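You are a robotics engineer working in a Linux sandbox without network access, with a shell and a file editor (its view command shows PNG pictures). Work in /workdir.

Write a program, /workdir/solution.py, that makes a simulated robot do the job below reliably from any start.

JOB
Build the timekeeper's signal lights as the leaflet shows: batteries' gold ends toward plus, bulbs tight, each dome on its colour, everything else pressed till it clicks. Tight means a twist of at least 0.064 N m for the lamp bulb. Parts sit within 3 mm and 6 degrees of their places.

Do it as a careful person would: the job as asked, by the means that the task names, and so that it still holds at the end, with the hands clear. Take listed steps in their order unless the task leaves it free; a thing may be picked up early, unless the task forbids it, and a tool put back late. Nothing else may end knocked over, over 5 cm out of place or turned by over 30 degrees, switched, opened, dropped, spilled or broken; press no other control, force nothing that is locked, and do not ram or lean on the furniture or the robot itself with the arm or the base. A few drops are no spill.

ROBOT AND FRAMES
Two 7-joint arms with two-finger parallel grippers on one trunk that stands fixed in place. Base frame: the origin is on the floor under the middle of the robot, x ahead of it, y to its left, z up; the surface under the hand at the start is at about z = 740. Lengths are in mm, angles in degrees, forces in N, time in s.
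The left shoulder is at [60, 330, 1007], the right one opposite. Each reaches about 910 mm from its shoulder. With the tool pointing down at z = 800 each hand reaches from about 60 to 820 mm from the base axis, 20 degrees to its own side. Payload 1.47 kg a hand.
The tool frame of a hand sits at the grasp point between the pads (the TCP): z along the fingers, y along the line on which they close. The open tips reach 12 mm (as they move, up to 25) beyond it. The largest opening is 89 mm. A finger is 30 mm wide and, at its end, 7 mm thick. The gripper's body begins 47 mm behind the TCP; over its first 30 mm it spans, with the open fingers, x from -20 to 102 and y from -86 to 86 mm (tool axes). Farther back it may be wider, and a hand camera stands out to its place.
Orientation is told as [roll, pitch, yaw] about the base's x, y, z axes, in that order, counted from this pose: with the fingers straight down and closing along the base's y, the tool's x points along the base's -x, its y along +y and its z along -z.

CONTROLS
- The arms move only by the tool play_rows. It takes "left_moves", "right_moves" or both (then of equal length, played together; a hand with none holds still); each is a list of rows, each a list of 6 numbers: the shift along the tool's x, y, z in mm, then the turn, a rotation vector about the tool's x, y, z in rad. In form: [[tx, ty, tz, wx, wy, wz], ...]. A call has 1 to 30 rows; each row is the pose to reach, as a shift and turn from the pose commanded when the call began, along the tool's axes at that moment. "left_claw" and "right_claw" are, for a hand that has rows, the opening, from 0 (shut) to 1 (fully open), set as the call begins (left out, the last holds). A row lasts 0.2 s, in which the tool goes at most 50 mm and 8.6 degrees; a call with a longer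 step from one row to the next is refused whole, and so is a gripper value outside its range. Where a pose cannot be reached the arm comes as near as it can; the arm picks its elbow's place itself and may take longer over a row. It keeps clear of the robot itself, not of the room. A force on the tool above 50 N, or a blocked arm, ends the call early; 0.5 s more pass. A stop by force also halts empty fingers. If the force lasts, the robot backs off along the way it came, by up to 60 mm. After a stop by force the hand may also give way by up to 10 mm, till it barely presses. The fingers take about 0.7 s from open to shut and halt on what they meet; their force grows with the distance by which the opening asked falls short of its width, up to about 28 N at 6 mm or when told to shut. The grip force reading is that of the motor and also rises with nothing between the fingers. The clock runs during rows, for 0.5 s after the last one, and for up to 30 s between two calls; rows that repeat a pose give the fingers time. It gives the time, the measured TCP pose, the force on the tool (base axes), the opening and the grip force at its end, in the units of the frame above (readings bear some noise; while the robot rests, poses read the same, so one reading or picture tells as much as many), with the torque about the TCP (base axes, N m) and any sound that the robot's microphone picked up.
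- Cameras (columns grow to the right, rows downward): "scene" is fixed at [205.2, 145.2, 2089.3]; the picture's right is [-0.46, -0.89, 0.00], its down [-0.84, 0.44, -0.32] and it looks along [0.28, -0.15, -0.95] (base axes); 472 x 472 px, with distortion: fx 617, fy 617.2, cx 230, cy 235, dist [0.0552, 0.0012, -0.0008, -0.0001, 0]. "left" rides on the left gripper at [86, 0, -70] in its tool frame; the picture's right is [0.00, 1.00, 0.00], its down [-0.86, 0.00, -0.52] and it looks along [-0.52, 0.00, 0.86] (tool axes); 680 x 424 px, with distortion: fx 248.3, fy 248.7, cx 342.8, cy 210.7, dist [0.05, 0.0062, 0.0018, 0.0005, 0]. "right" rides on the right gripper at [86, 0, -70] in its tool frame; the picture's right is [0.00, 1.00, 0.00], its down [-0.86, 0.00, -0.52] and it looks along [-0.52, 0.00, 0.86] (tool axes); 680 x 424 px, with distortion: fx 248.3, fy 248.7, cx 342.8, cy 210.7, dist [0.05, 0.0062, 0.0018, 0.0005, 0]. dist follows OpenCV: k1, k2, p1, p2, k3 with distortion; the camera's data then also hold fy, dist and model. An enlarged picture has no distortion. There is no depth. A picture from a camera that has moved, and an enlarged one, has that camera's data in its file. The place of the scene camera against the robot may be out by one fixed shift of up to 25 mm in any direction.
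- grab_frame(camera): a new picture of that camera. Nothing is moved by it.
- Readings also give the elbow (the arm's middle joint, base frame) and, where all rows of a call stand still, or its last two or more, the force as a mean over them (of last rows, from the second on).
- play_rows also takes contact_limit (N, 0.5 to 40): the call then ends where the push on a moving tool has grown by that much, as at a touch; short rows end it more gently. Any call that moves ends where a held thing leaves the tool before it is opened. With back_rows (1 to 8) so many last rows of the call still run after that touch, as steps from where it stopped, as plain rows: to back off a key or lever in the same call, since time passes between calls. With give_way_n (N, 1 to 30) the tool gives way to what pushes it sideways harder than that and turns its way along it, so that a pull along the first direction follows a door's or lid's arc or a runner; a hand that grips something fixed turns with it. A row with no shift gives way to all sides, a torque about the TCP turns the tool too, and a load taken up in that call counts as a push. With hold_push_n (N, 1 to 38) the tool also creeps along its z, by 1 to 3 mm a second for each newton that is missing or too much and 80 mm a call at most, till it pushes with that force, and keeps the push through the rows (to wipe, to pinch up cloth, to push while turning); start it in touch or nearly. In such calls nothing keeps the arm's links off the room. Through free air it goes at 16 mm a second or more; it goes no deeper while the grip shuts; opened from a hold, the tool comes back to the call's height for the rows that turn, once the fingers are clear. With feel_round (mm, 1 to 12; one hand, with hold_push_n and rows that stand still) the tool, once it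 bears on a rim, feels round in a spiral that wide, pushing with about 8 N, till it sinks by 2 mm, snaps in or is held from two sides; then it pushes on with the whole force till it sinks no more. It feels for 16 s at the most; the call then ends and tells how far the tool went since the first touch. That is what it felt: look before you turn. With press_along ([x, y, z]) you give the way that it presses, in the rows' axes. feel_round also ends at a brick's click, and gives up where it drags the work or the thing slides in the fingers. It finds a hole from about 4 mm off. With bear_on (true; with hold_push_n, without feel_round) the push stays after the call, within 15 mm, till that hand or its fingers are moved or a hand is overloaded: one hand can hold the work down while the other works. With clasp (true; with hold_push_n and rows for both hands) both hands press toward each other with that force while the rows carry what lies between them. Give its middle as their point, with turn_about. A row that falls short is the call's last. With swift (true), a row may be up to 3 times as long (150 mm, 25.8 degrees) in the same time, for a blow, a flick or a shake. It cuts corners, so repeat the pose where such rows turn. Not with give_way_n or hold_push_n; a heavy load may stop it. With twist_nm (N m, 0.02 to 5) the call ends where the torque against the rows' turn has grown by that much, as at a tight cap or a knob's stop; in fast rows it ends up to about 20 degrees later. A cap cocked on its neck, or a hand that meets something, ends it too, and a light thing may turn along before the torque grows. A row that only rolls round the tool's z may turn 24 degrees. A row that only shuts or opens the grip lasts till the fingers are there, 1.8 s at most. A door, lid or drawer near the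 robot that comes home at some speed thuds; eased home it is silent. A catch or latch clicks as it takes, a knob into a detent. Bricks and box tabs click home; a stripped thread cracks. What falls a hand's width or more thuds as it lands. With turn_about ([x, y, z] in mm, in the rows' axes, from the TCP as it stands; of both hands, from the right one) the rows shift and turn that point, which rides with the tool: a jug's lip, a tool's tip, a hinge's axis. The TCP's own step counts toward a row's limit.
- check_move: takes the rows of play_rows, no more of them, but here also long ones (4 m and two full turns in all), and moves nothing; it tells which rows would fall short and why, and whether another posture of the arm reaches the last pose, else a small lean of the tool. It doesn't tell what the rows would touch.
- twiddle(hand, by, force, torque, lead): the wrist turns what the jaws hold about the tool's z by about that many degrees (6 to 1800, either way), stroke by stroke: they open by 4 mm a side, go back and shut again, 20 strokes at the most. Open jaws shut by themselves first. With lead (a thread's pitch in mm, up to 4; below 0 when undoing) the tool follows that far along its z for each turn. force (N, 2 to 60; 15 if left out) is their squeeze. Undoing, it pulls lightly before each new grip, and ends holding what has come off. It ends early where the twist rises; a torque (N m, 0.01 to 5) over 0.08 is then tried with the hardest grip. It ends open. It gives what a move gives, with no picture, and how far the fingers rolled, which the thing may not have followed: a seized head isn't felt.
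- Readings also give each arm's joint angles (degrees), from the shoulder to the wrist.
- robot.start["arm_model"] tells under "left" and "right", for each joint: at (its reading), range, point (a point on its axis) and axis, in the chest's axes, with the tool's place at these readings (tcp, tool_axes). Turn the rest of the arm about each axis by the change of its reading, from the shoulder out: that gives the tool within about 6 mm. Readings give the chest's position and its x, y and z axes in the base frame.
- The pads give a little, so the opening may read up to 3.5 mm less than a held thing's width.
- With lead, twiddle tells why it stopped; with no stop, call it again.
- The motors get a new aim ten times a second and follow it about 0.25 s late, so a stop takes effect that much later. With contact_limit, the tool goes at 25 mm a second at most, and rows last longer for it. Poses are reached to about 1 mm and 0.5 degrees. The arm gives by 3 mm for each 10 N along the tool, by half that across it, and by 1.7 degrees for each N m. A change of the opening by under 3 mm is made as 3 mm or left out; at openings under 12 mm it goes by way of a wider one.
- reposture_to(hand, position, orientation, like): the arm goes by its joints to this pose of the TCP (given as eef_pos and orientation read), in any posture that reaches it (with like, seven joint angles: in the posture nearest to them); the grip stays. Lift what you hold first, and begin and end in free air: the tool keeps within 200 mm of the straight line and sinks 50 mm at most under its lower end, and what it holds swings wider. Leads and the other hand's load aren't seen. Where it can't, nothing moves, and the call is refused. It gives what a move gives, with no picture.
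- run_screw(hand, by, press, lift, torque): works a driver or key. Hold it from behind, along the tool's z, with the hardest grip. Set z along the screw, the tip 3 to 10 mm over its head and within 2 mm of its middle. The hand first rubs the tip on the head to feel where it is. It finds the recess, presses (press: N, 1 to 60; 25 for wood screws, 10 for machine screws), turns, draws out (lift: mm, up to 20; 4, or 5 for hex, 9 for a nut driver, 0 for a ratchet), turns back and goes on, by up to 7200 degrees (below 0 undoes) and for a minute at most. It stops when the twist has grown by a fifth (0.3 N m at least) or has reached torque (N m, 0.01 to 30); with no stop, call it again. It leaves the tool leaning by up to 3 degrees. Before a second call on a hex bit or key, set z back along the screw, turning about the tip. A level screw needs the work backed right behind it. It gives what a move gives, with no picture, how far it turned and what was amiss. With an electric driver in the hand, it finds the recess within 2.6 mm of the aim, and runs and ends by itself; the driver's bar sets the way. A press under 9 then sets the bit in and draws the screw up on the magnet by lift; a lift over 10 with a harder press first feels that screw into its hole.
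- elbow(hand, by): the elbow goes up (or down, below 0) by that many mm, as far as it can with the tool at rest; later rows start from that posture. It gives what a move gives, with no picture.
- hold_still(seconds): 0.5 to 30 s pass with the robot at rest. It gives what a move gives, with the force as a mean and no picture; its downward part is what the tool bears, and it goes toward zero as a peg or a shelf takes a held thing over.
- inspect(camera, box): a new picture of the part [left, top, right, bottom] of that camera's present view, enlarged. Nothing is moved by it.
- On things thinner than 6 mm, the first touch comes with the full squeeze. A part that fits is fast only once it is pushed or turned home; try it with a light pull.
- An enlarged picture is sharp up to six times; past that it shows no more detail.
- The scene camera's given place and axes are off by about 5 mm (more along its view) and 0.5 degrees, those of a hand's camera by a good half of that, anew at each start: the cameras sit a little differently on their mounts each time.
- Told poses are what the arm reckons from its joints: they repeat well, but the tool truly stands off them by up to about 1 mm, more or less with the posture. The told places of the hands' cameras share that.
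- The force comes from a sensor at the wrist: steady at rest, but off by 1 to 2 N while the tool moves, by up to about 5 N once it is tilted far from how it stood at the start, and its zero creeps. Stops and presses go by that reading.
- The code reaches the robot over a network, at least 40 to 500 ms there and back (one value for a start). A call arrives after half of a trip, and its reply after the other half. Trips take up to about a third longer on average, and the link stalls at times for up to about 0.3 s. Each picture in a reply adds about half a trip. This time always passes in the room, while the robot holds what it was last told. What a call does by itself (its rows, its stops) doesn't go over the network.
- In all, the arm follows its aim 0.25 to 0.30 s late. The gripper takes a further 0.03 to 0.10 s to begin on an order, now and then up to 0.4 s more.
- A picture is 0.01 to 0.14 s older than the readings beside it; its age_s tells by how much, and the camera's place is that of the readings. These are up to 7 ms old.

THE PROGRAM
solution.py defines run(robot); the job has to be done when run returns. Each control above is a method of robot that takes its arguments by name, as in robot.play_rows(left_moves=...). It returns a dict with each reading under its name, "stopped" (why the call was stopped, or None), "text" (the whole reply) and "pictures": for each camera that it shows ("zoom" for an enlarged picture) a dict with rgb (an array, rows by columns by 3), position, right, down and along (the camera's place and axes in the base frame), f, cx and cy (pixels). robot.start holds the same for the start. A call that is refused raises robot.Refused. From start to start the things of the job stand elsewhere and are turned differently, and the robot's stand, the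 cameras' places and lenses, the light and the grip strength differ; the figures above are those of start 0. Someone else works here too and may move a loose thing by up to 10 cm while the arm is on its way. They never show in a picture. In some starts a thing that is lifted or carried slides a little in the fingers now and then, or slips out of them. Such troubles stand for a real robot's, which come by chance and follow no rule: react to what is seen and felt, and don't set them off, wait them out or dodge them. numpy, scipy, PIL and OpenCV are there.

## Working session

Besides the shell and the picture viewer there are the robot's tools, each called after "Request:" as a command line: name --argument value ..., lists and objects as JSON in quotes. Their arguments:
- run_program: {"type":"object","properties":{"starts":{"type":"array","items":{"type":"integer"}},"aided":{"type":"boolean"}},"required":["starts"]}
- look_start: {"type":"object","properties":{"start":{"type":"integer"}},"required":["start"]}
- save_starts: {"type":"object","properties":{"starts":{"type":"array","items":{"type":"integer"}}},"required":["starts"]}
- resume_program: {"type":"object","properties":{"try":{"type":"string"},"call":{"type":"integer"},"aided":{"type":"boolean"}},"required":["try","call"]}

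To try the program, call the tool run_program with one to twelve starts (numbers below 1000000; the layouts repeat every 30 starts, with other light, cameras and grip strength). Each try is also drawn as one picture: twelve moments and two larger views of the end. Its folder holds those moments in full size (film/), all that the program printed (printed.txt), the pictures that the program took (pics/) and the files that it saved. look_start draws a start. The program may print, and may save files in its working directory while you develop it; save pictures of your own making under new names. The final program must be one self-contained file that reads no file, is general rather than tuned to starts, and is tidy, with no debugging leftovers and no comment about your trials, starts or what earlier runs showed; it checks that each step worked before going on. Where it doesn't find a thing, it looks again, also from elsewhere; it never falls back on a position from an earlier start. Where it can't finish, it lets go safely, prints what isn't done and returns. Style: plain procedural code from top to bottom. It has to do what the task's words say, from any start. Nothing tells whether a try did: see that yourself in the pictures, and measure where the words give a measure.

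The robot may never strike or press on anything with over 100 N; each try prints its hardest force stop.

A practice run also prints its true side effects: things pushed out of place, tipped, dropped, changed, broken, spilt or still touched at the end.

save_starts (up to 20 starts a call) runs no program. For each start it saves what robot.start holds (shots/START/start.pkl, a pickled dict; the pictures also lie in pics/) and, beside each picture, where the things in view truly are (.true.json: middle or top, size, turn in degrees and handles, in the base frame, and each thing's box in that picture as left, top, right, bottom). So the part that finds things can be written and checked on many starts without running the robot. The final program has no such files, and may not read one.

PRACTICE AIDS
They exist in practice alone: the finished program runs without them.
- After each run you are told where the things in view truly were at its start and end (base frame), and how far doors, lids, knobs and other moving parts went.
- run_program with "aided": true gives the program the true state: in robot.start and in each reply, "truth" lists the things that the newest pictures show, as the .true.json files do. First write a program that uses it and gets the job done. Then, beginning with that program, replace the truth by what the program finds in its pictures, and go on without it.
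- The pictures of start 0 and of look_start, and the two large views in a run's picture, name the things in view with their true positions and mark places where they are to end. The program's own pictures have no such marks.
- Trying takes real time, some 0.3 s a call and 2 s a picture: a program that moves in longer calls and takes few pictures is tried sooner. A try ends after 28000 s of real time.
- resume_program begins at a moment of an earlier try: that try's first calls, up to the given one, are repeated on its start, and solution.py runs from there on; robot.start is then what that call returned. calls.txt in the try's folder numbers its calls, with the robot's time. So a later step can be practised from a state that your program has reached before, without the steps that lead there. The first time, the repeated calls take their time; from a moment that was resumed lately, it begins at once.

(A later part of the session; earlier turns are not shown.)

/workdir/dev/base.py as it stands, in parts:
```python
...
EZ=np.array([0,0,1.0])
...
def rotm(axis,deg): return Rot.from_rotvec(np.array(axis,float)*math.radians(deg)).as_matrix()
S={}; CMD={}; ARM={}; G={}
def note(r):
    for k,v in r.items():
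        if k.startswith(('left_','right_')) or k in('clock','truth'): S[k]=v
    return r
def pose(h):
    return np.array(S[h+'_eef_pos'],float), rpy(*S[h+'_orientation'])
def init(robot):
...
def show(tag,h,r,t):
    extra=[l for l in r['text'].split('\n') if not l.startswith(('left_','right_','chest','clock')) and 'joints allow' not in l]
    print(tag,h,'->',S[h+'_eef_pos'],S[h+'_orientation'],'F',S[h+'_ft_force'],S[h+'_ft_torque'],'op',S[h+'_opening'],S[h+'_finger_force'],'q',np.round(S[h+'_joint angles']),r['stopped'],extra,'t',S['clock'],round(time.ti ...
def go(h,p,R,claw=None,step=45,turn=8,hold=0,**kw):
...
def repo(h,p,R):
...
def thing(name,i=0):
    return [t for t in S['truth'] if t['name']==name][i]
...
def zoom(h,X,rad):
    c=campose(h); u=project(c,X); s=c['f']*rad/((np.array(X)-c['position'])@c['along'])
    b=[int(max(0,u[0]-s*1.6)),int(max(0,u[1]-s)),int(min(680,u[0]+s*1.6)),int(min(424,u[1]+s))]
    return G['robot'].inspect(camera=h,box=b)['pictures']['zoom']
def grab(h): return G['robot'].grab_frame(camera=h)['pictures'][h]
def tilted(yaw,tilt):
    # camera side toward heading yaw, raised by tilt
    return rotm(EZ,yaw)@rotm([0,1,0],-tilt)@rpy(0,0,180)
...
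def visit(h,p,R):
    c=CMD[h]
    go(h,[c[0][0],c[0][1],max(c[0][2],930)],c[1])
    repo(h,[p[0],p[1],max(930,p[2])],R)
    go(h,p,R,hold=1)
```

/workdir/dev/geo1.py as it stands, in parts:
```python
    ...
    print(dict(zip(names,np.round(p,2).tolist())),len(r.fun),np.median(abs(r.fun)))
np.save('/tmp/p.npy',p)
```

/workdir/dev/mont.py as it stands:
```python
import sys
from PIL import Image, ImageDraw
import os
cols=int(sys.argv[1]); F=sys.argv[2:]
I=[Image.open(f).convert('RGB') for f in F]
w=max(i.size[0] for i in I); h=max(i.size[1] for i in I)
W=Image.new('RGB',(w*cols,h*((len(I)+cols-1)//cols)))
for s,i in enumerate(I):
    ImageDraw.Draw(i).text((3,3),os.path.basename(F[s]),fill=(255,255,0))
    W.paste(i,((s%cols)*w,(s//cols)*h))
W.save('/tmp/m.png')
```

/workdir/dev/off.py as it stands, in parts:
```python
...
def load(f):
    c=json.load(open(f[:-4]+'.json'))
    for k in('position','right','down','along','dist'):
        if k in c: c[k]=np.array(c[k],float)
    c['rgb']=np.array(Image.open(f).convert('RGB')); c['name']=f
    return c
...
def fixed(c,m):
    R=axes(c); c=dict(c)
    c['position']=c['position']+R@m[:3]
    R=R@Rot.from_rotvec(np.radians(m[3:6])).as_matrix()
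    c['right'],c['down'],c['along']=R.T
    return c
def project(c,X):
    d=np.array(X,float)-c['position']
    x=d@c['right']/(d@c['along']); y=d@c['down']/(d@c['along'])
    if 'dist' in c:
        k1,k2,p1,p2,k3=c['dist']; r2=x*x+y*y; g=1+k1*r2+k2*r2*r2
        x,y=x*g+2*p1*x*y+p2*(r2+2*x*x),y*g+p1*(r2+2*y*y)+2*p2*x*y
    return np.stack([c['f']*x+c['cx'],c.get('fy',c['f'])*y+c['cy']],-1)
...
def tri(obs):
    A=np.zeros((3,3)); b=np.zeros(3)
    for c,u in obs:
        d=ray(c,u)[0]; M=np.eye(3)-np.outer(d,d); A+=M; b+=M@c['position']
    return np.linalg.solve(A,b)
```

```bash
cd /workdir; cat > dev/geo2.py <<'E'
import sys,pickle; sys.path.insert(0,'dev')
from off import *
from scipy.optimize import least_squares
F=sorted(glob.glob('runs/006_start0/pics/*.png'))
F=[f for f in F if 17<=int(os.path.basename(f)[:3])<=50]
C=[load(f) for f in F]
groups={}
for c in C: groups.setdefault(tuple(np.round(c['position']/5)),[]).append(c)
p=np.load('/tmp/p.npy')
a=np.linspace(0,2*np.pi,96,endpoint=False); n=np.c_[np.cos(a),np.sin(a),0*a]
P=np.vstack([n*r+[i*82,35,778] for i in(-1,0,1) for r in(31.4,27.92)]); N=np.vstack([n]*6); K=np.repeat([0,1]*3,96)
out={}
for g in groups.values():
    m=p[:6].copy()
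    Rz=Rot.from_euler('z',p[8],degrees=True).as_matrix()
    for c in g:
        c['position']=Rz.T@(c['position']-[p[6],p[7],0])
        for k in('right','down','along'): c[k]=Rz.T@c[k]
    for rng in[3,2,1.5,1.2]:
        obs=[]
        for c0 in g:
            c=fixed(c0,m); im=c['rgb'].astype(np.float32); sat=im.max(2)-im.min(2)
            s=np.linspace(-rng,rng,61)
            U=project(c,P[:,None]+N[:,None]*s[None,:,None]).astype(np.float32)
            ok=((U>2)&(U<[677,420])).all((1,2))
            v=cv2.remap(cv2.GaussianBlur(sat,(0,0),1),U[...,0],U[...,1],1)
            gr=-(v[:,2:]-v[:,:-2])*np.where(K==1,-1,1)[:,None]
            j=gr.argmax(1); ok&=(v.max(1)-v.min(1)>50)&(j>0)&(j<58)
            u=U[np.arange(len(U)),j+1]
            T=np.cross([0,0,1],N); t=project(c,P+T*.1)-project(c,P); t/=np.linalg.norm(t,axis=1)[:,None]
            obs.append((c0,ok,u,np.c_[t[:,1],-t[:,0]],np.linalg.norm(P.mean(0)-c['position'])/c['f']))
        def res(m): return np.concatenate([(((project(fixed(c,m),P)-u)*nn).sum(1)*sc)[ok] for c,ok,u,nn,sc in obs]+[(m[3:]-p[3:6])*3])
        r=least_squares(res,m,loss='cauchy',f_scale=0.15); m=r.x
    print([os.path.basename(c['name']) for c in g],m,len(r.fun),np.median(abs(r.fun)))
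    for c in g: out[int(os.path.basename(c['name'])[:3])]=fixed(c,m)
pickle.dump(out,open('/tmp/casecams.pkl','wb'))
# rectified mosaics
gx,gy=np.meshgrid(np.arange(-140,140,.2),np.arange(90,-90,-.2))
X=np.stack([gx,gy,0*gx+778],-1)
ims=[]
for k,c in out.items():
    if 'left' in c['name']:
        U=project(c,X).astype(np.float32); im=cv2.remap(c['rgb'],U[...,0],U[...,1],cv2.INTER_CUBIC)
        for x in range(-130,131,10): cv2.line(im,(int((x+140)*5),0),(int((x+140)*5),900),(255,255,0) if x%50 else (255,0,0),1)
        for y in range(-80,81,10): cv2.line(im,(0,int((90-y)*5)),(1400,int((90-y)*5)),(255,255,0) if y%50 else (255,0,0),1)
        ims.append(im)
Image.fromarray(np.vstack(ims[:2])).save('/tmp/m.png')
E
python3 dev/geo2.py
```

```text
['017_left.png', '018_zoom.png', '019_zoom.png', '020_zoom.png', '021_zoom.png'] [ 2.38  2.19  4.68 -0.18 -0.11 -0.51] 788 0.09566948543203285
['026_left.png', '027_zoom.png', '028_zoom.png', '029_zoom.png', '031_zoom.png'] [ 1.73  2.9   5.11 -0.04 -0.02 -0.48] 1000 0.09111864903054864
['036_left.png', '037_zoom.png', '038_zoom.png', '039_zoom.png', '040_zoom.png'] [ 2.27  2.48  4.71 -0.09 -0.07 -0.48] 911 0.10380402312185827
['045_left.png', '046_zoom.png', '047_zoom.png', '048_zoom.png', '049_zoom.png'] [ 1.64  3.4   5.13  0.04  0.01 -0.45] 1070 0.0740723329291449
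```

View /tmp/m.png

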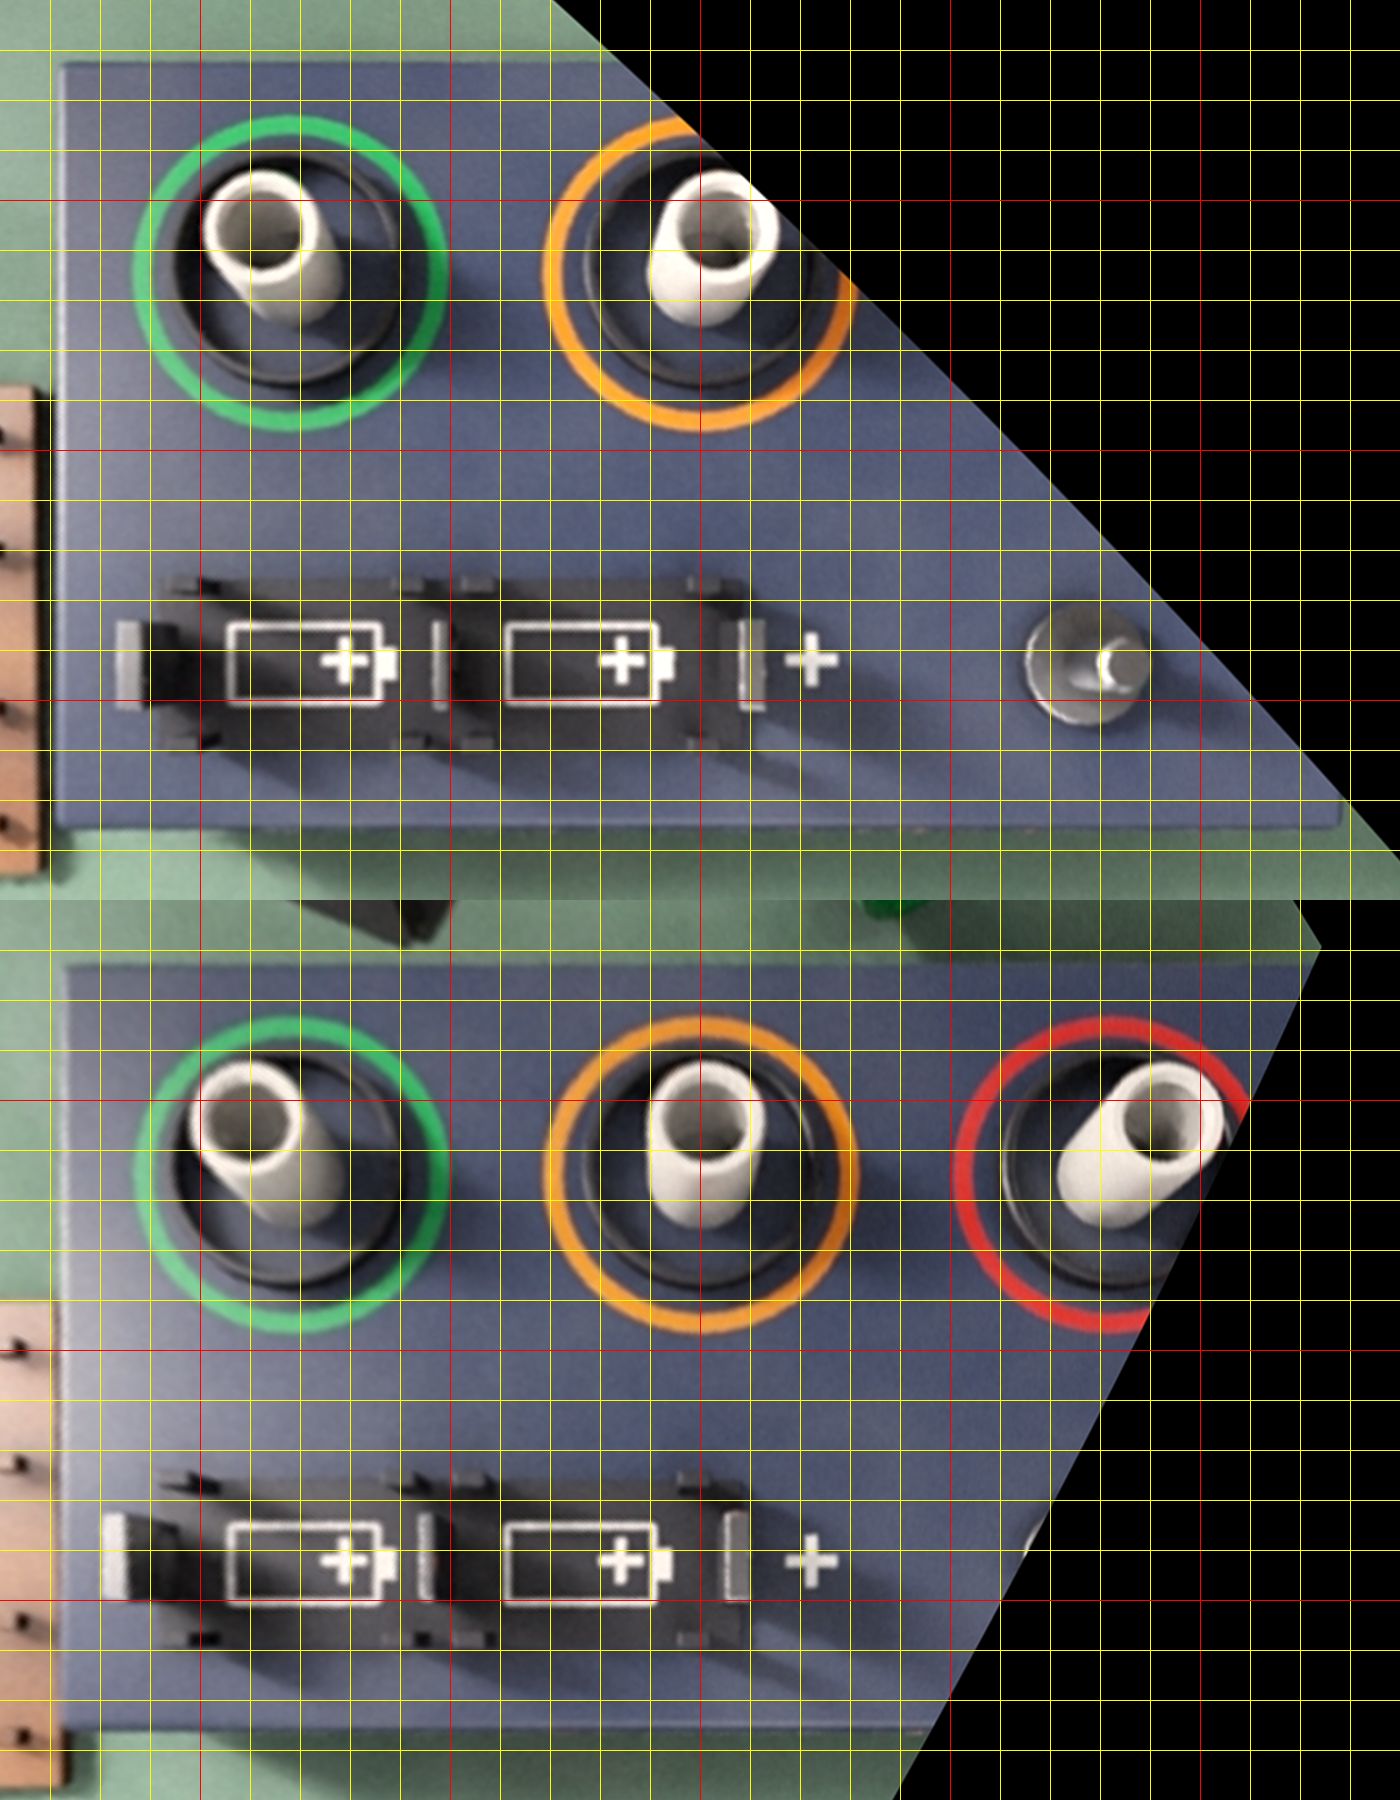

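```bash
cd /workdir; cat > dev/geo3.py <<'E'
import sys,pickle; sys.path.insert(0,'dev')
from off import *
C=pickle.load(open('/tmp/casecams.pkl','rb'))
def T(name,*o): print(name,tri([(C[k],u) for k,u in o]))
T('plus',(18,(543,20)),(37,(432,406)),(46,(98,245)))
T('plus1',(18,(419,145)),(27,(305,99)),(37,(361,283)),(46,(241,206)))
T('plus2',(18,(248,313)),(27,(419,306)),(37,(240,72)),(46,(471,134)))
T('stemtop',(19,(422,174)),(47,(251,209)))
T('flange',(19,(362,229)),(47,(297,134)))
T('sock',(20,(306,75)),(29,(257,212)),(48,(332,284)))
def circ(c,r,z):
    a=np.linspace(0,2*np.pi,60); return np.c_[c[0]+r*np.cos(a),c[1]+r*np.sin(a),0*a+z]
def box(x0,x1,y0,y1,z): return np.array([[x0,y0,z],[x1,y0,z],[x1,y1,z],[x0,y1,z],[x0,y0,z]])
L=[]
Y=-42.7
for cx in(-77.5,-22.5):
    for sx in(-1,1):
        for sy in(-1,1): L.append(box(cx+sx*17.5,cx+sx*23.5,Y+sy*13.6,Y+sy*16.4,790))
L+=[box(-51.2,-48.8,Y-8,Y+8,797),box(4,8.5,Y-8,Y+8,797),box(-108.5,-104,Y-8,Y+8,797),box(-108.5,8.5,Y-17,Y+17,779)]
for i in(-1,0,1): L+=[circ((82*i,35),10.3,798),circ((82*i,35),7.5,798),circ((82*i,35),23,783),circ((82*i,35),21,783)]
L+=[circ((76.5,Y),5,794),circ((76.5,Y),12,781)]
ims=[]
for k in(18,46,27,37,19,47,20,48):
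    c=C[k]; im=cv2.resize(c['rgb'],None,fx=1.4,fy=1.4,interpolation=cv2.INTER_CUBIC); im=(255*(im/255)**.7).astype(np.uint8)
    for l in L: cv2.polylines(im,[(((project(c,l)+.5)*1.4-.5)*16).astype(np.int32)],False,(255,255,0),1,cv2.LINE_AA,4)
    ims.append(cv2.resize(im,(952,592)))
Image.fromarray(np.vstack([np.hstack(ims[i:i+2]) for i in(0,2,4,6)])).save('/tmp/m.png')
E
python3 dev/geo3.py
```

```text
plus [ 22.11 -42.31 778.16]
plus1 [-16.19 -42.29 780.55]
plus2 [-70.73 -42.26 780.27]
stemtop [ 75.   -42.9  793.86]
flange [ 75.55 -42.91 780.97]
sock [  0.33  35.54 796.75]
```

View /tmp/m.png

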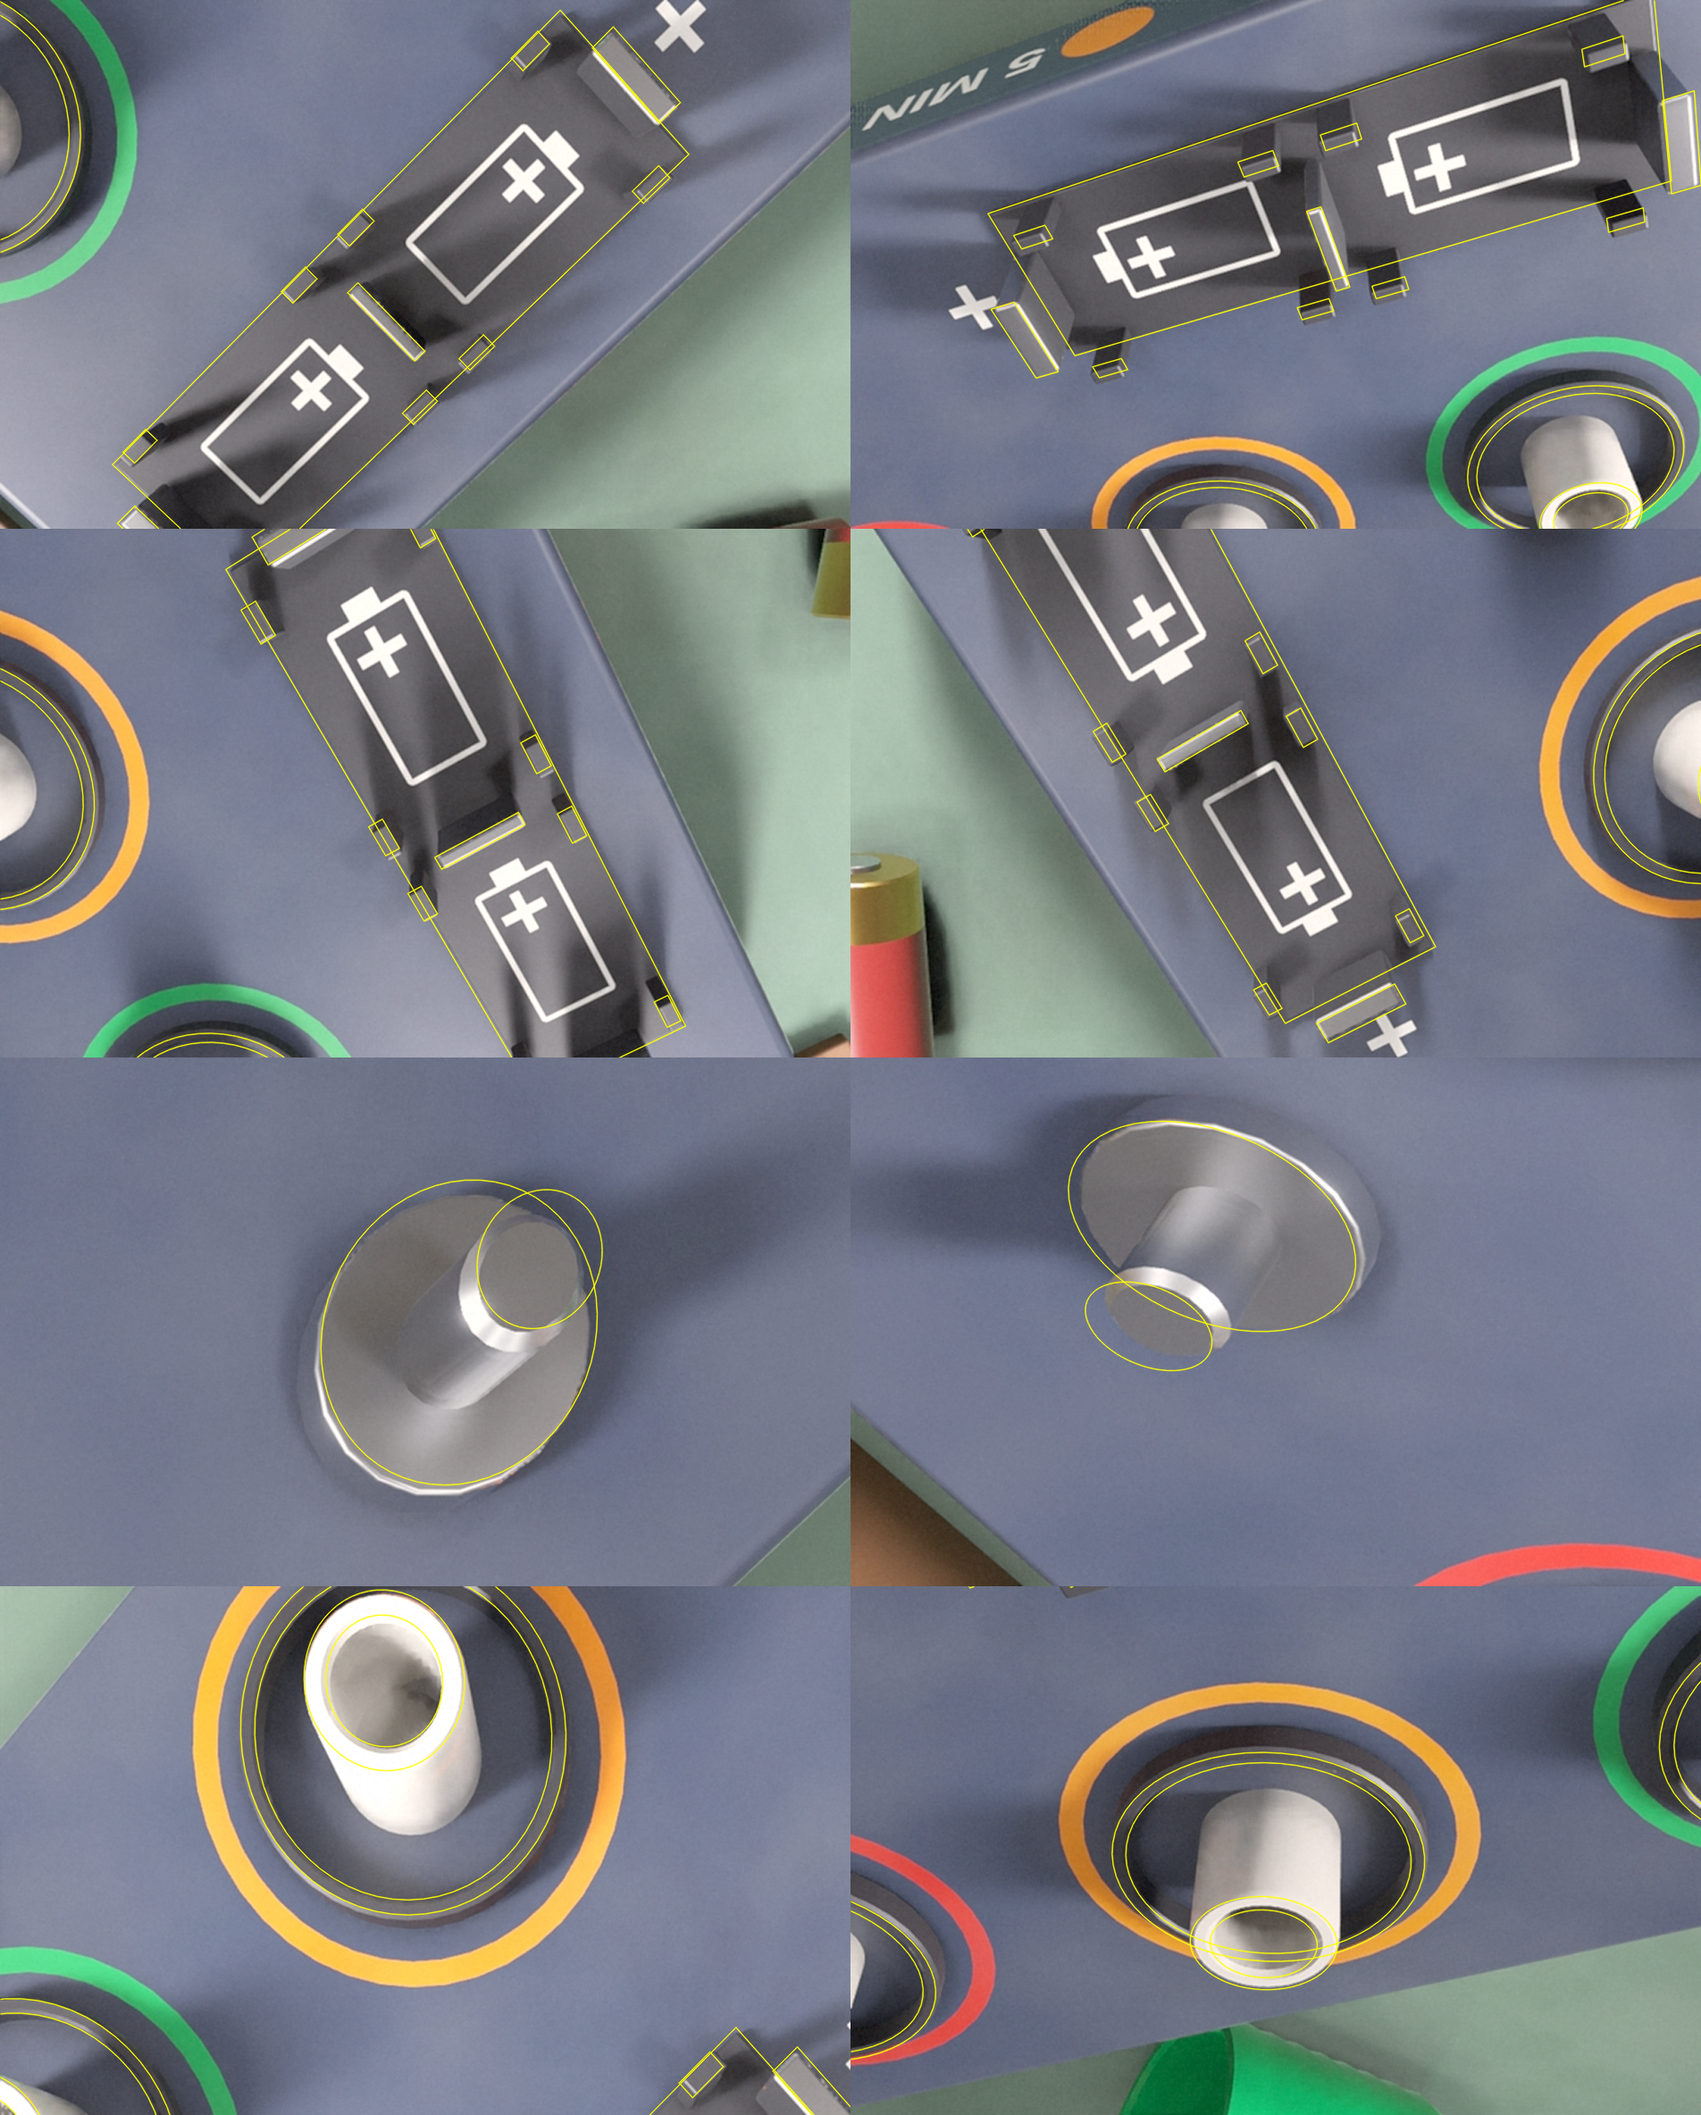

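```bash
cd /workdir; cat >> dev/base.py <<'E'
def ext(w): return 12+math.sqrt(55**2-(35.465-(88.7-w)/2)**2)-42.04
CASE=dict(p=np.array([582.5,-53.7,0]),yaw=-90.35)
def incase(x,y,z): return CASE['p']+rotm(EZ,CASE['yaw'])@[x,y,z]
def hd(deg): return np.array([math.cos(math.radians(deg)),math.sin(math.radians(deg)),0])
def near(name,p):
    L=[t for t in S['truth'] if t['name']==name]
    return min(L,key=lambda t:np.linalg.norm(np.array(t['centre'])[:2]-np.array(p)[:2]))
def tell(name,p):
    grab('scene'); note(G['robot'].hold_still(seconds=0.5))
    t=near(name,p); print('   TRUTH',name,t['centre'],t['yaw'],t['tilt'],'case',thing('signal case')['centre'],thing('signal case')['yaw'])
def pick(h,p,R,w,claw=0):
    p=np.array(p,float)
    visit(h,p-R[:,2]*60,R)
    go(h,p-R[:,2]*60,R,claw=min(1,(w+20)/88.7))
    go(h,p,R,step=20,hold=1)
    go(h,p,R,claw=claw,hold=3)
    go(h,p+[0,0,100],R)
def push(h,f,n=8,**kw):
    t=time.time()
    r=note(G['robot'].play_rows(**{h+'_moves':[[0]*6]*n},hold_push_n=f,**kw))
    CMD[h]=pose(h); show('push %s'%f,h,r,t); return r
def let(h,w,up=80):
    p,R=pose(h); CMD[h]=(p,R)
    go(h,p,R,claw=min(1,(w+12)/88.7),hold=2)
    go(h,p-R[:,2]*up,R)
E
cat dev/base.py > solution.py; cat >> solution.py <<'E'
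def run(robot):
    init(robot); h='left'
    repo('right',[350,-450,1000],tilted(0,0))
    for (c,yaw,cx) in[([440,-11,753],57,-77.3),([358,111,753],-111,-22.7)]:
        fl=0 if cx<-50 else 0
        pick(h,np.array(c)+[0,0,17],tilted(yaw+fl,0),26)
        zoom(h,CMD[h][0]-[0,0,17],45)
        R=tilted(CASE['yaw']+fl,0); p=incase(cx,-42.4,793+17)
        visit(h,p+[0,0,25],R); zoom(h,p-[0,0,10],45)
        go(h,p-[0,0,3],R,step=3,contact_limit=4)
        for f in(8,16,24,34):
            push(h,f)
        let(h,26); tell('thick battery',p)
    pick(h,[731,246,740+10+ext(41)],tilted(-51,0),41)
    zoom(h,CMD[h][0]-[0,0,17],70)
    R=tilted(CASE['yaw'],0); p=incase(-50,-42.4,778+10+ext(41))
    visit(h,p+[0,0,40],R); zoom(h,p-[0,0,10],70)
    go(h,p-[0,0,3],R,step=3,contact_limit=4)
    for f in(8,16,24,34): push(h,f)
    let(h,41); tell('battery cover',p)
    pick(h,[461,251,740+4+ext(32)],tilted(0,0),32)
    zoom(h,CMD[h][0]-[0,0,17],40)
    R=tilted(CASE['yaw'],0); p=incase(75.4,-42.7,781+4+ext(32))
    visit(h,p+[0,0,25],R); zoom(h,p-[0,0,10],45)
    go(h,p-[0,0,3],R,step=3,contact_limit=4)
    for f in(8,16,24,34): push(h,f)
    let(h,32); tell('button cap',p)
    pick(h,[415,-102,740+6+ext(41)],tilted(-45,0),41)
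    zoom(h,CMD[h][0]-[0,0,17],40)
    R=tilted(CASE['yaw'],0); p=incase(-82,35,778+6+ext(41))
    visit(h,p+[0,0,30],R); zoom(h,p-[0,0,10],45)
    go(h,p-[0,0,3],R,step=3,contact_limit=4)
    for f in(8,16,24,34): push(h,f)
    let(h,41); tell('lamp reflector',p)
    zoom(h,incase(0,0,790),100)
E
```

```text
(no output)
```

Request:
run_program --starts '[0]' --aided true

```text
start 0: the program ran to its end; ended at 167 s after 107 calls; force stops 1, the hardest at 50 N; side effects: none; picture: runs/007_start0/film.png
truly, at the start (base frame, mm): signal case middle [583.0, -53.0, 769.0], turned -91.0 degrees; lamp reflector middle [682.0, -356.0, 748.0], turned 145.0 degrees; lamp reflector middle [415.0, -102.0, 748.0], turned 172.0 degrees; lamp reflector middle [744.0, -224.0, 748.0], turned 76.0 degrees; thick battery middle [440.0, -11.0, 753.0], turned 57.0 degrees; thick battery middle [358.0, 111.0, 753.0], turned -111.0 degrees; battery cover middle [731.0, 246.0, 756.0], turned -51.0 degrees; lamp bulb middle [418.0, -362.0, 752.0], turned -90.0 degrees; lamp bulb middle [539.0, -407.0, 752.0], turned 72.0 degrees; lamp bulb middle [590.0, -332.0, 752.0], turned -179.0 degrees; green dome middle [730.0, -93.0, 767.0], turned -145.0 degrees; amber dome middle [327.0, -171.0, 767.0], turned -44.0 degrees; red dome middle [585.0, 344.0, 767.0], turned 18.0 degrees; button cap middle [461.0, 251.0, 750.0], turned 151.0 degrees; battery rest middle [548.0, 128.0, 745.0], turned -90.0 degrees; bulb holder middle [583.0, -257.0, 750.0], turned -90.0 degrees
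truly, at the end (base frame, mm): signal case middle [583.0, -53.0, 769.0], turned -91.0 degrees; lamp reflector middle [682.0, -356.0, 748.0], turned 145.0 degrees; lamp reflector middle [619.0, 28.0, 786.0], turned 133.0 degrees; lamp reflector middle [744.0, -224.0, 748.0], turned 76.0 degrees; thick battery middle [540.0, 25.0, 793.0], turned -91.0 degrees; thick battery middle [540.0, -30.0, 793.0], turned -91.0 degrees; battery cover middle [540.0, -2.0, 795.0], turned -91.0 degrees; lamp bulb middle [418.0, -362.0, 752.0], turned -90.0 degrees; lamp bulb middle [539.0, -407.0, 752.0], turned 72.0 degrees; lamp bulb middle [590.0, -332.0, 752.0], turned -179.0 degrees; green dome middle [730.0, -93.0, 767.0], turned -145.0 degrees; amber dome middle [327.0, -171.0, 767.0], turned -44.0 degrees; red dome middle [585.0, 344.0, 767.0], turned 18.0 degrees; button cap middle [538.0, -140.0, 796.0], turned 68.0 degrees; battery rest middle [548.0, 128.0, 745.0], turned -90.0 degrees; leaflet middle [892.0, -88.0, 873.0], turned -90.0 degrees
 1.4
ik [ 23.  35.   8.  75.  -5.  71. -59.] 0.0
repo [618.   28.1 930. ] left -> [618.1, 27.8, 930.1] [-0.1, -0.2, 89.8] F [-0.4, -0.7, 0.4] [0.09, -0.06, 0.01] op 40.8 27.4 q [ 23.  35.   8.  75.  -5.  71. -59.] None [] t 149.1 2.9
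go [618.   28.1 837.7] left -> [618.1, 28.4, 838.0] [0.0, -0.2, 89.9] F [-0.1, -0.3, 0.1] [0.04, -0.03, 0.0] op 40.8 28.2 q [ 22.  40.   8.  82.  -6.  58. -58.] None [] t 150.5 1.7
go [618.   28.1 804.7] left -> [618.7, 28.3, 808.0] [0.0, -0.2, 89.9] F [0.3, -0.5, 0.3] [0.07, 0.02, -0.01] op 40.8 27.8 q [ 23.  42.   8.  83.  -7.  55. -58.] stopped in row 11 (left hand): the force on the tool changed by as much as was asked; the commanded pose now lies on the row's line, as far along as the tool got ["stopped in row 11 (left hand): the force on the tool changed by as much as was asked; the commanded pose now lies on the row's line, as far along as the tool got"] t 153.7 4.2
push 8 left -> [618.8, 28.3, 807.9] [0.1, -0.1, 89.9] F [-3.0, 2.6, 8.1] [0.09, 0.26, -0.02] op 40.8 27.8 q [ 22.  42.   8.  83.  -7.  55. -58.] None [] t 156.0 4.3
push 16 left -> [619.0, 28.2, 807.3] [-0.2, -0.2, 89.7] F [-6.0, 3.1, 14.8] [0.17, 0.21, -0.08] op 40.5 27.7 q [ 22.  42.   8.  83.  -7.  55. -58.] None [] t 158.2 5.0
push 24 left -> [618.9, 27.9, 806.9] [0.0, 0.0, 89.5] F [-0.2, -0.6, 0.9] [0.12, 0.05, -0.01] op 40.5 27.2 q [ 22.  42.   8.  83.  -7.  55. -58.] stopped in row 5 (left hand): the force on the tool passed its limit at 50 N (the readings are from after the stop); the commanded pose is now the measured one ['stops so far: 1, the hardest at 50 N', 'stopped in row 5 (left hand): the force on the tool passed its limit at 50 N (the readings are from after the stop); the commanded pose is now the measured one'] t 159.7 3.8
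push 34 left -> [619.4, 25.6, 806.8] [0.0, 0.1, 89.5] F [-14.7, 6.6, 33.8] [0.38, 1.29, -0.04] op 39.4 26.0 q [ 22.  43.   8.  82.  -7.  55. -58.] None ['stops so far: 1, the hardest at 50 N'] t 162.0 5.8
go [619.4  25.6 806.8] left -> [619.2, 25.5, 806.8] [0.0, 0.0, 89.5] F [-0.1, -0.3, 0.2] [0.06, -0.02, -0.01] op 52.7 0.0 q [ 22.  43.   8.  83.  -7.  55. -58.] None ['stops so far: 1, the hardest at 50 N'] t 164.2 3.2
go [619.4  25.7 886.8] left -> [618.4, 28.2, 864.2] [0.1, 0.0, 89.5] F [-0.7, -0.4, -0.3] [0.06, -0.12, 0.01] op 52.7 0.1 q [ 22.  38.   9.  81.  -6.  62. -58.] None ['stops so far: 1, the hardest at 50 N'] t 165.3 0.9
   TRUTH lamp reflector [619.0, 28.0, 786.0] 133.0 0 case [583.0, -53.0, 769.0] -91.0
```

```bash
cd /workdir; python3 - <<'E'
s=open('dev/base.py').read()
s=s.replace("r['stopped'],extra,","[e[:90] for e in extra],").replace("and 'joints allow' not in l]","and 'joints allow' not in l and 'stops so far' not in l]").replace(",'q',np.round(S[h+'_joint angles'])","")
open('dev/base.py','w').write(s)
E
grep -v "^ik\|^repo" runs/007_start0/printed.txt | grep "push\|TRUTH\|stopped\|sound\|heard" | sed 's/q \[[^]]*\]//; s/stopped in row \([0-9]*\) (left hand)[^[]*\[.*\]/STOP\1/' | cut -c1-260; python3 dev/mont.py 3 $(ls runs/007_start0/pics/*zoom.png)
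```

```text
go [540.6  23.9 807. ] left -> [540.2, 25.2, 818.3] [0.0, -0.2, 89.9] F [0.0, 1.4, -1.9] [0.06, -0.06, 0.0] op 25.2 27.8  STOP8 t 25.5 2.7
push 8 left -> [540.4, 25.0, 811.8] [0.0, -0.3, 89.8] F [-3.4, 4.1, 3.4] [0.18, 0.05, -0.02] op 25.2 28.0  None [] t 27.8 2.9
push 16 left -> [540.5, 25.0, 809.9] [0.0, 0.0, 89.7] F [-9.4, 8.0, 14.4] [0.15, 0.1, -0.03] op 25.2 28.0  None ['heard: snap'] t 30.1 3.3
push 24 left -> [540.5, 24.9, 809.9] [0.0, 0.0, 89.6] F [-13.5, 10.8, 23.4] [0.22, 0.21, -0.07] op 25.2 27.8  None [] t 32.3 3.1
push 34 left -> [540.6, 22.9, 804.6] [0.1, 0.0, 89.4] F [-17.5, 13.4, 34.8] [-0.26, 0.54, -0.08] op 25.2 27.9  None [] t 34.5 3.5
   TRUTH thick battery [540.0, 25.0, 793.0] -91.0 0 case [583.0, -53.0, 769.0] -91.0
go [540.2 -30.7 807. ] left -> [540.1, -29.9, 818.0] [0.0, 0.0, 89.4] F [-0.6, -0.3, -0.1] [0.1, -0.03, 0.01] op 25.5 28.0  STOP8 t 56.2 3.1
push 8 left -> [539.7, -30.0, 816.8] [0.1, 0.0, 89.4] F [-5.8, 3.7, 7.2] [0.14, 0.06, 0.01] op 25.5 27.7  None [] t 58.4 3.3
push 16 left -> [540.0, -30.0, 809.4] [0.0, 0.0, 89.4] F [-9.9, 8.5, 16.0] [0.11, 0.13, -0.06] op 25.2 27.4  None ['heard: snap'] t 60.6 3.2
push 24 left -> [540.0, -30.1, 809.4] [0.0, 0.0, 89.4] F [-13.2, 10.9, 22.6] [0.21, 0.21, -0.05] op 25.2 27.6  None [] t 62.9 3.3
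push 34 left -> [540.0, -31.7, 804.8] [0.2, 0.1, 89.3] F [-16.9, 13.1, 33.6] [-0.35, 0.49, -0.3] op 25.2 28.4  None [] t 65.1 3.8
   TRUTH thick battery [540.0, -30.0, 793.0] -91.0 0 case [583.0, -53.0, 769.0] -91.0
go [540.4  -3.4 808.7] left -> [539.9, -2.7, 813.1] [-0.2, -0.2, 89.6] F [-0.5, -0.2, 0.4] [0.09, 0.03, 0.0] op 41.1 27.7  STOP15 t 91.1 4.9
push 8 left -> [540.1, -2.9, 812.9] [0.0, -0.2, 89.6] F [-3.5, 1.8, 7.5] [0.14, 0.17, 0.01] op 41.1 27.9  None [] t 93.3 3.4
push 16 left -> [540.4, -3.0, 812.8] [0.0, -0.2, 89.6] F [-7.0, 4.6, 15.9] [0.21, 0.28, 0.0] op 41.1 28.1  None [] t 95.5 3.8
push 24 left -> [540.4, -3.1, 812.7] [0.0, -0.1, 89.5] F [-10.2, 6.8, 22.8] [0.28, 0.38, -0.02] op 41.1 27.6  None [] t 97.7 4.2
push 34 left -> [539.6, -3.5, 809.3] [-0.1, -0.1, 89.4] F [-17.1, 11.6, 32.3] [0.29, 0.42, -0.13] op 40.8 27.7  None ['heard: snap'] t 100.0 4.4
   TRUTH battery cover [540.0, -2.0, 795.0] -91.0 0 case [583.0, -53.0, 769.0] -91.0
go [ 539.3 -128.8  806.5] left -> [539.3, -128.6, 822.4] [-0.1, 0.0, 89.8] F [-0.8, -0.1, 0.1] [0.07, -0.06, 0.0] op 32.0 27.9  STOP7 t 122.7 3.1
push 8 left -> [539.2, -128.5, 822.2] [-0.1, -0.1, 89.8] F [-3.8, 2.7, 7.3] [0.22, 0.05, -0.01] op 32.0 28.2  None [] t 125.0 4.6
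push 16 left -> [539.1, -131.5, 818.9] [-0.3, 0.3, 89.7] F [-5.1, 2.2, 14.4] [0.2, 0.19, 0.03] op 32.0 27.9  None [] t 127.2 4.4
push 24 left -> [538.2, -134.1, 814.3] [-0.4, 0.6, 89.6] F [-10.8, 4.1, 24.1] [0.17, 0.19, 0.06] op 32.0 27.4  None [] t 129.4 4.4
push 34 left -> [538.2, -139.2, 807.6] [-0.8, 1.2, 89.5] F [-8.9, -1.2, 29.1] [0.18, 0.22, 0.07] op 31.3 26.2  None [] t 131.6 4.6
   TRUTH button cap [538.0, -140.0, 796.0] 68.0 50 case [583.0, -53.0, 769.0] -91.0
go [618.   28.1 804.7] left -> [618.7, 28.3, 808.0] [0.0, -0.2, 89.9] F [0.3, -0.5, 0.3] [0.07, 0.02, -0.01] op 40.8 27.8  STOP11 t 153.7 4.2
push 8 left -> [618.8, 28.3, 807.9] [0.1, -0.1, 89.9] F [-3.0, 2.6, 8.1] [0.09, 0.26, -0.02] op 40.8 27.8  None [] t 156.0 4.3
push 16 left -> [619.0, 28.2, 807.3] [-0.2, -0.2, 89.7] F [-6.0, 3.1, 14.8] [0.17, 0.21, -0.08] op 40.5 27.7  None [] t 158.2 5.0
push 24 left -> [618.9, 27.9, 806.9] [0.0, 0.0, 89.5] F [-0.2, -0.6, 0.9] [0.12, 0.05, -0.01] op 40.5 27.2  STOP5 t 159.7 3.8
push 34 left -> [619.4, 25.6, 806.8] [0.0, 0.1, 89.5] F [-14.7, 6.6, 33.8] [0.38, 1.29, -0.04] op 39.4 26.0  None ['stops so far: 1, the hardest at 50 N'] t 162.0 5.8
   TRUTH lamp reflector [619.0, 28.0, 786.0] 133.0 0 case [583.0, -53.0, 769.0] -91.0
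```

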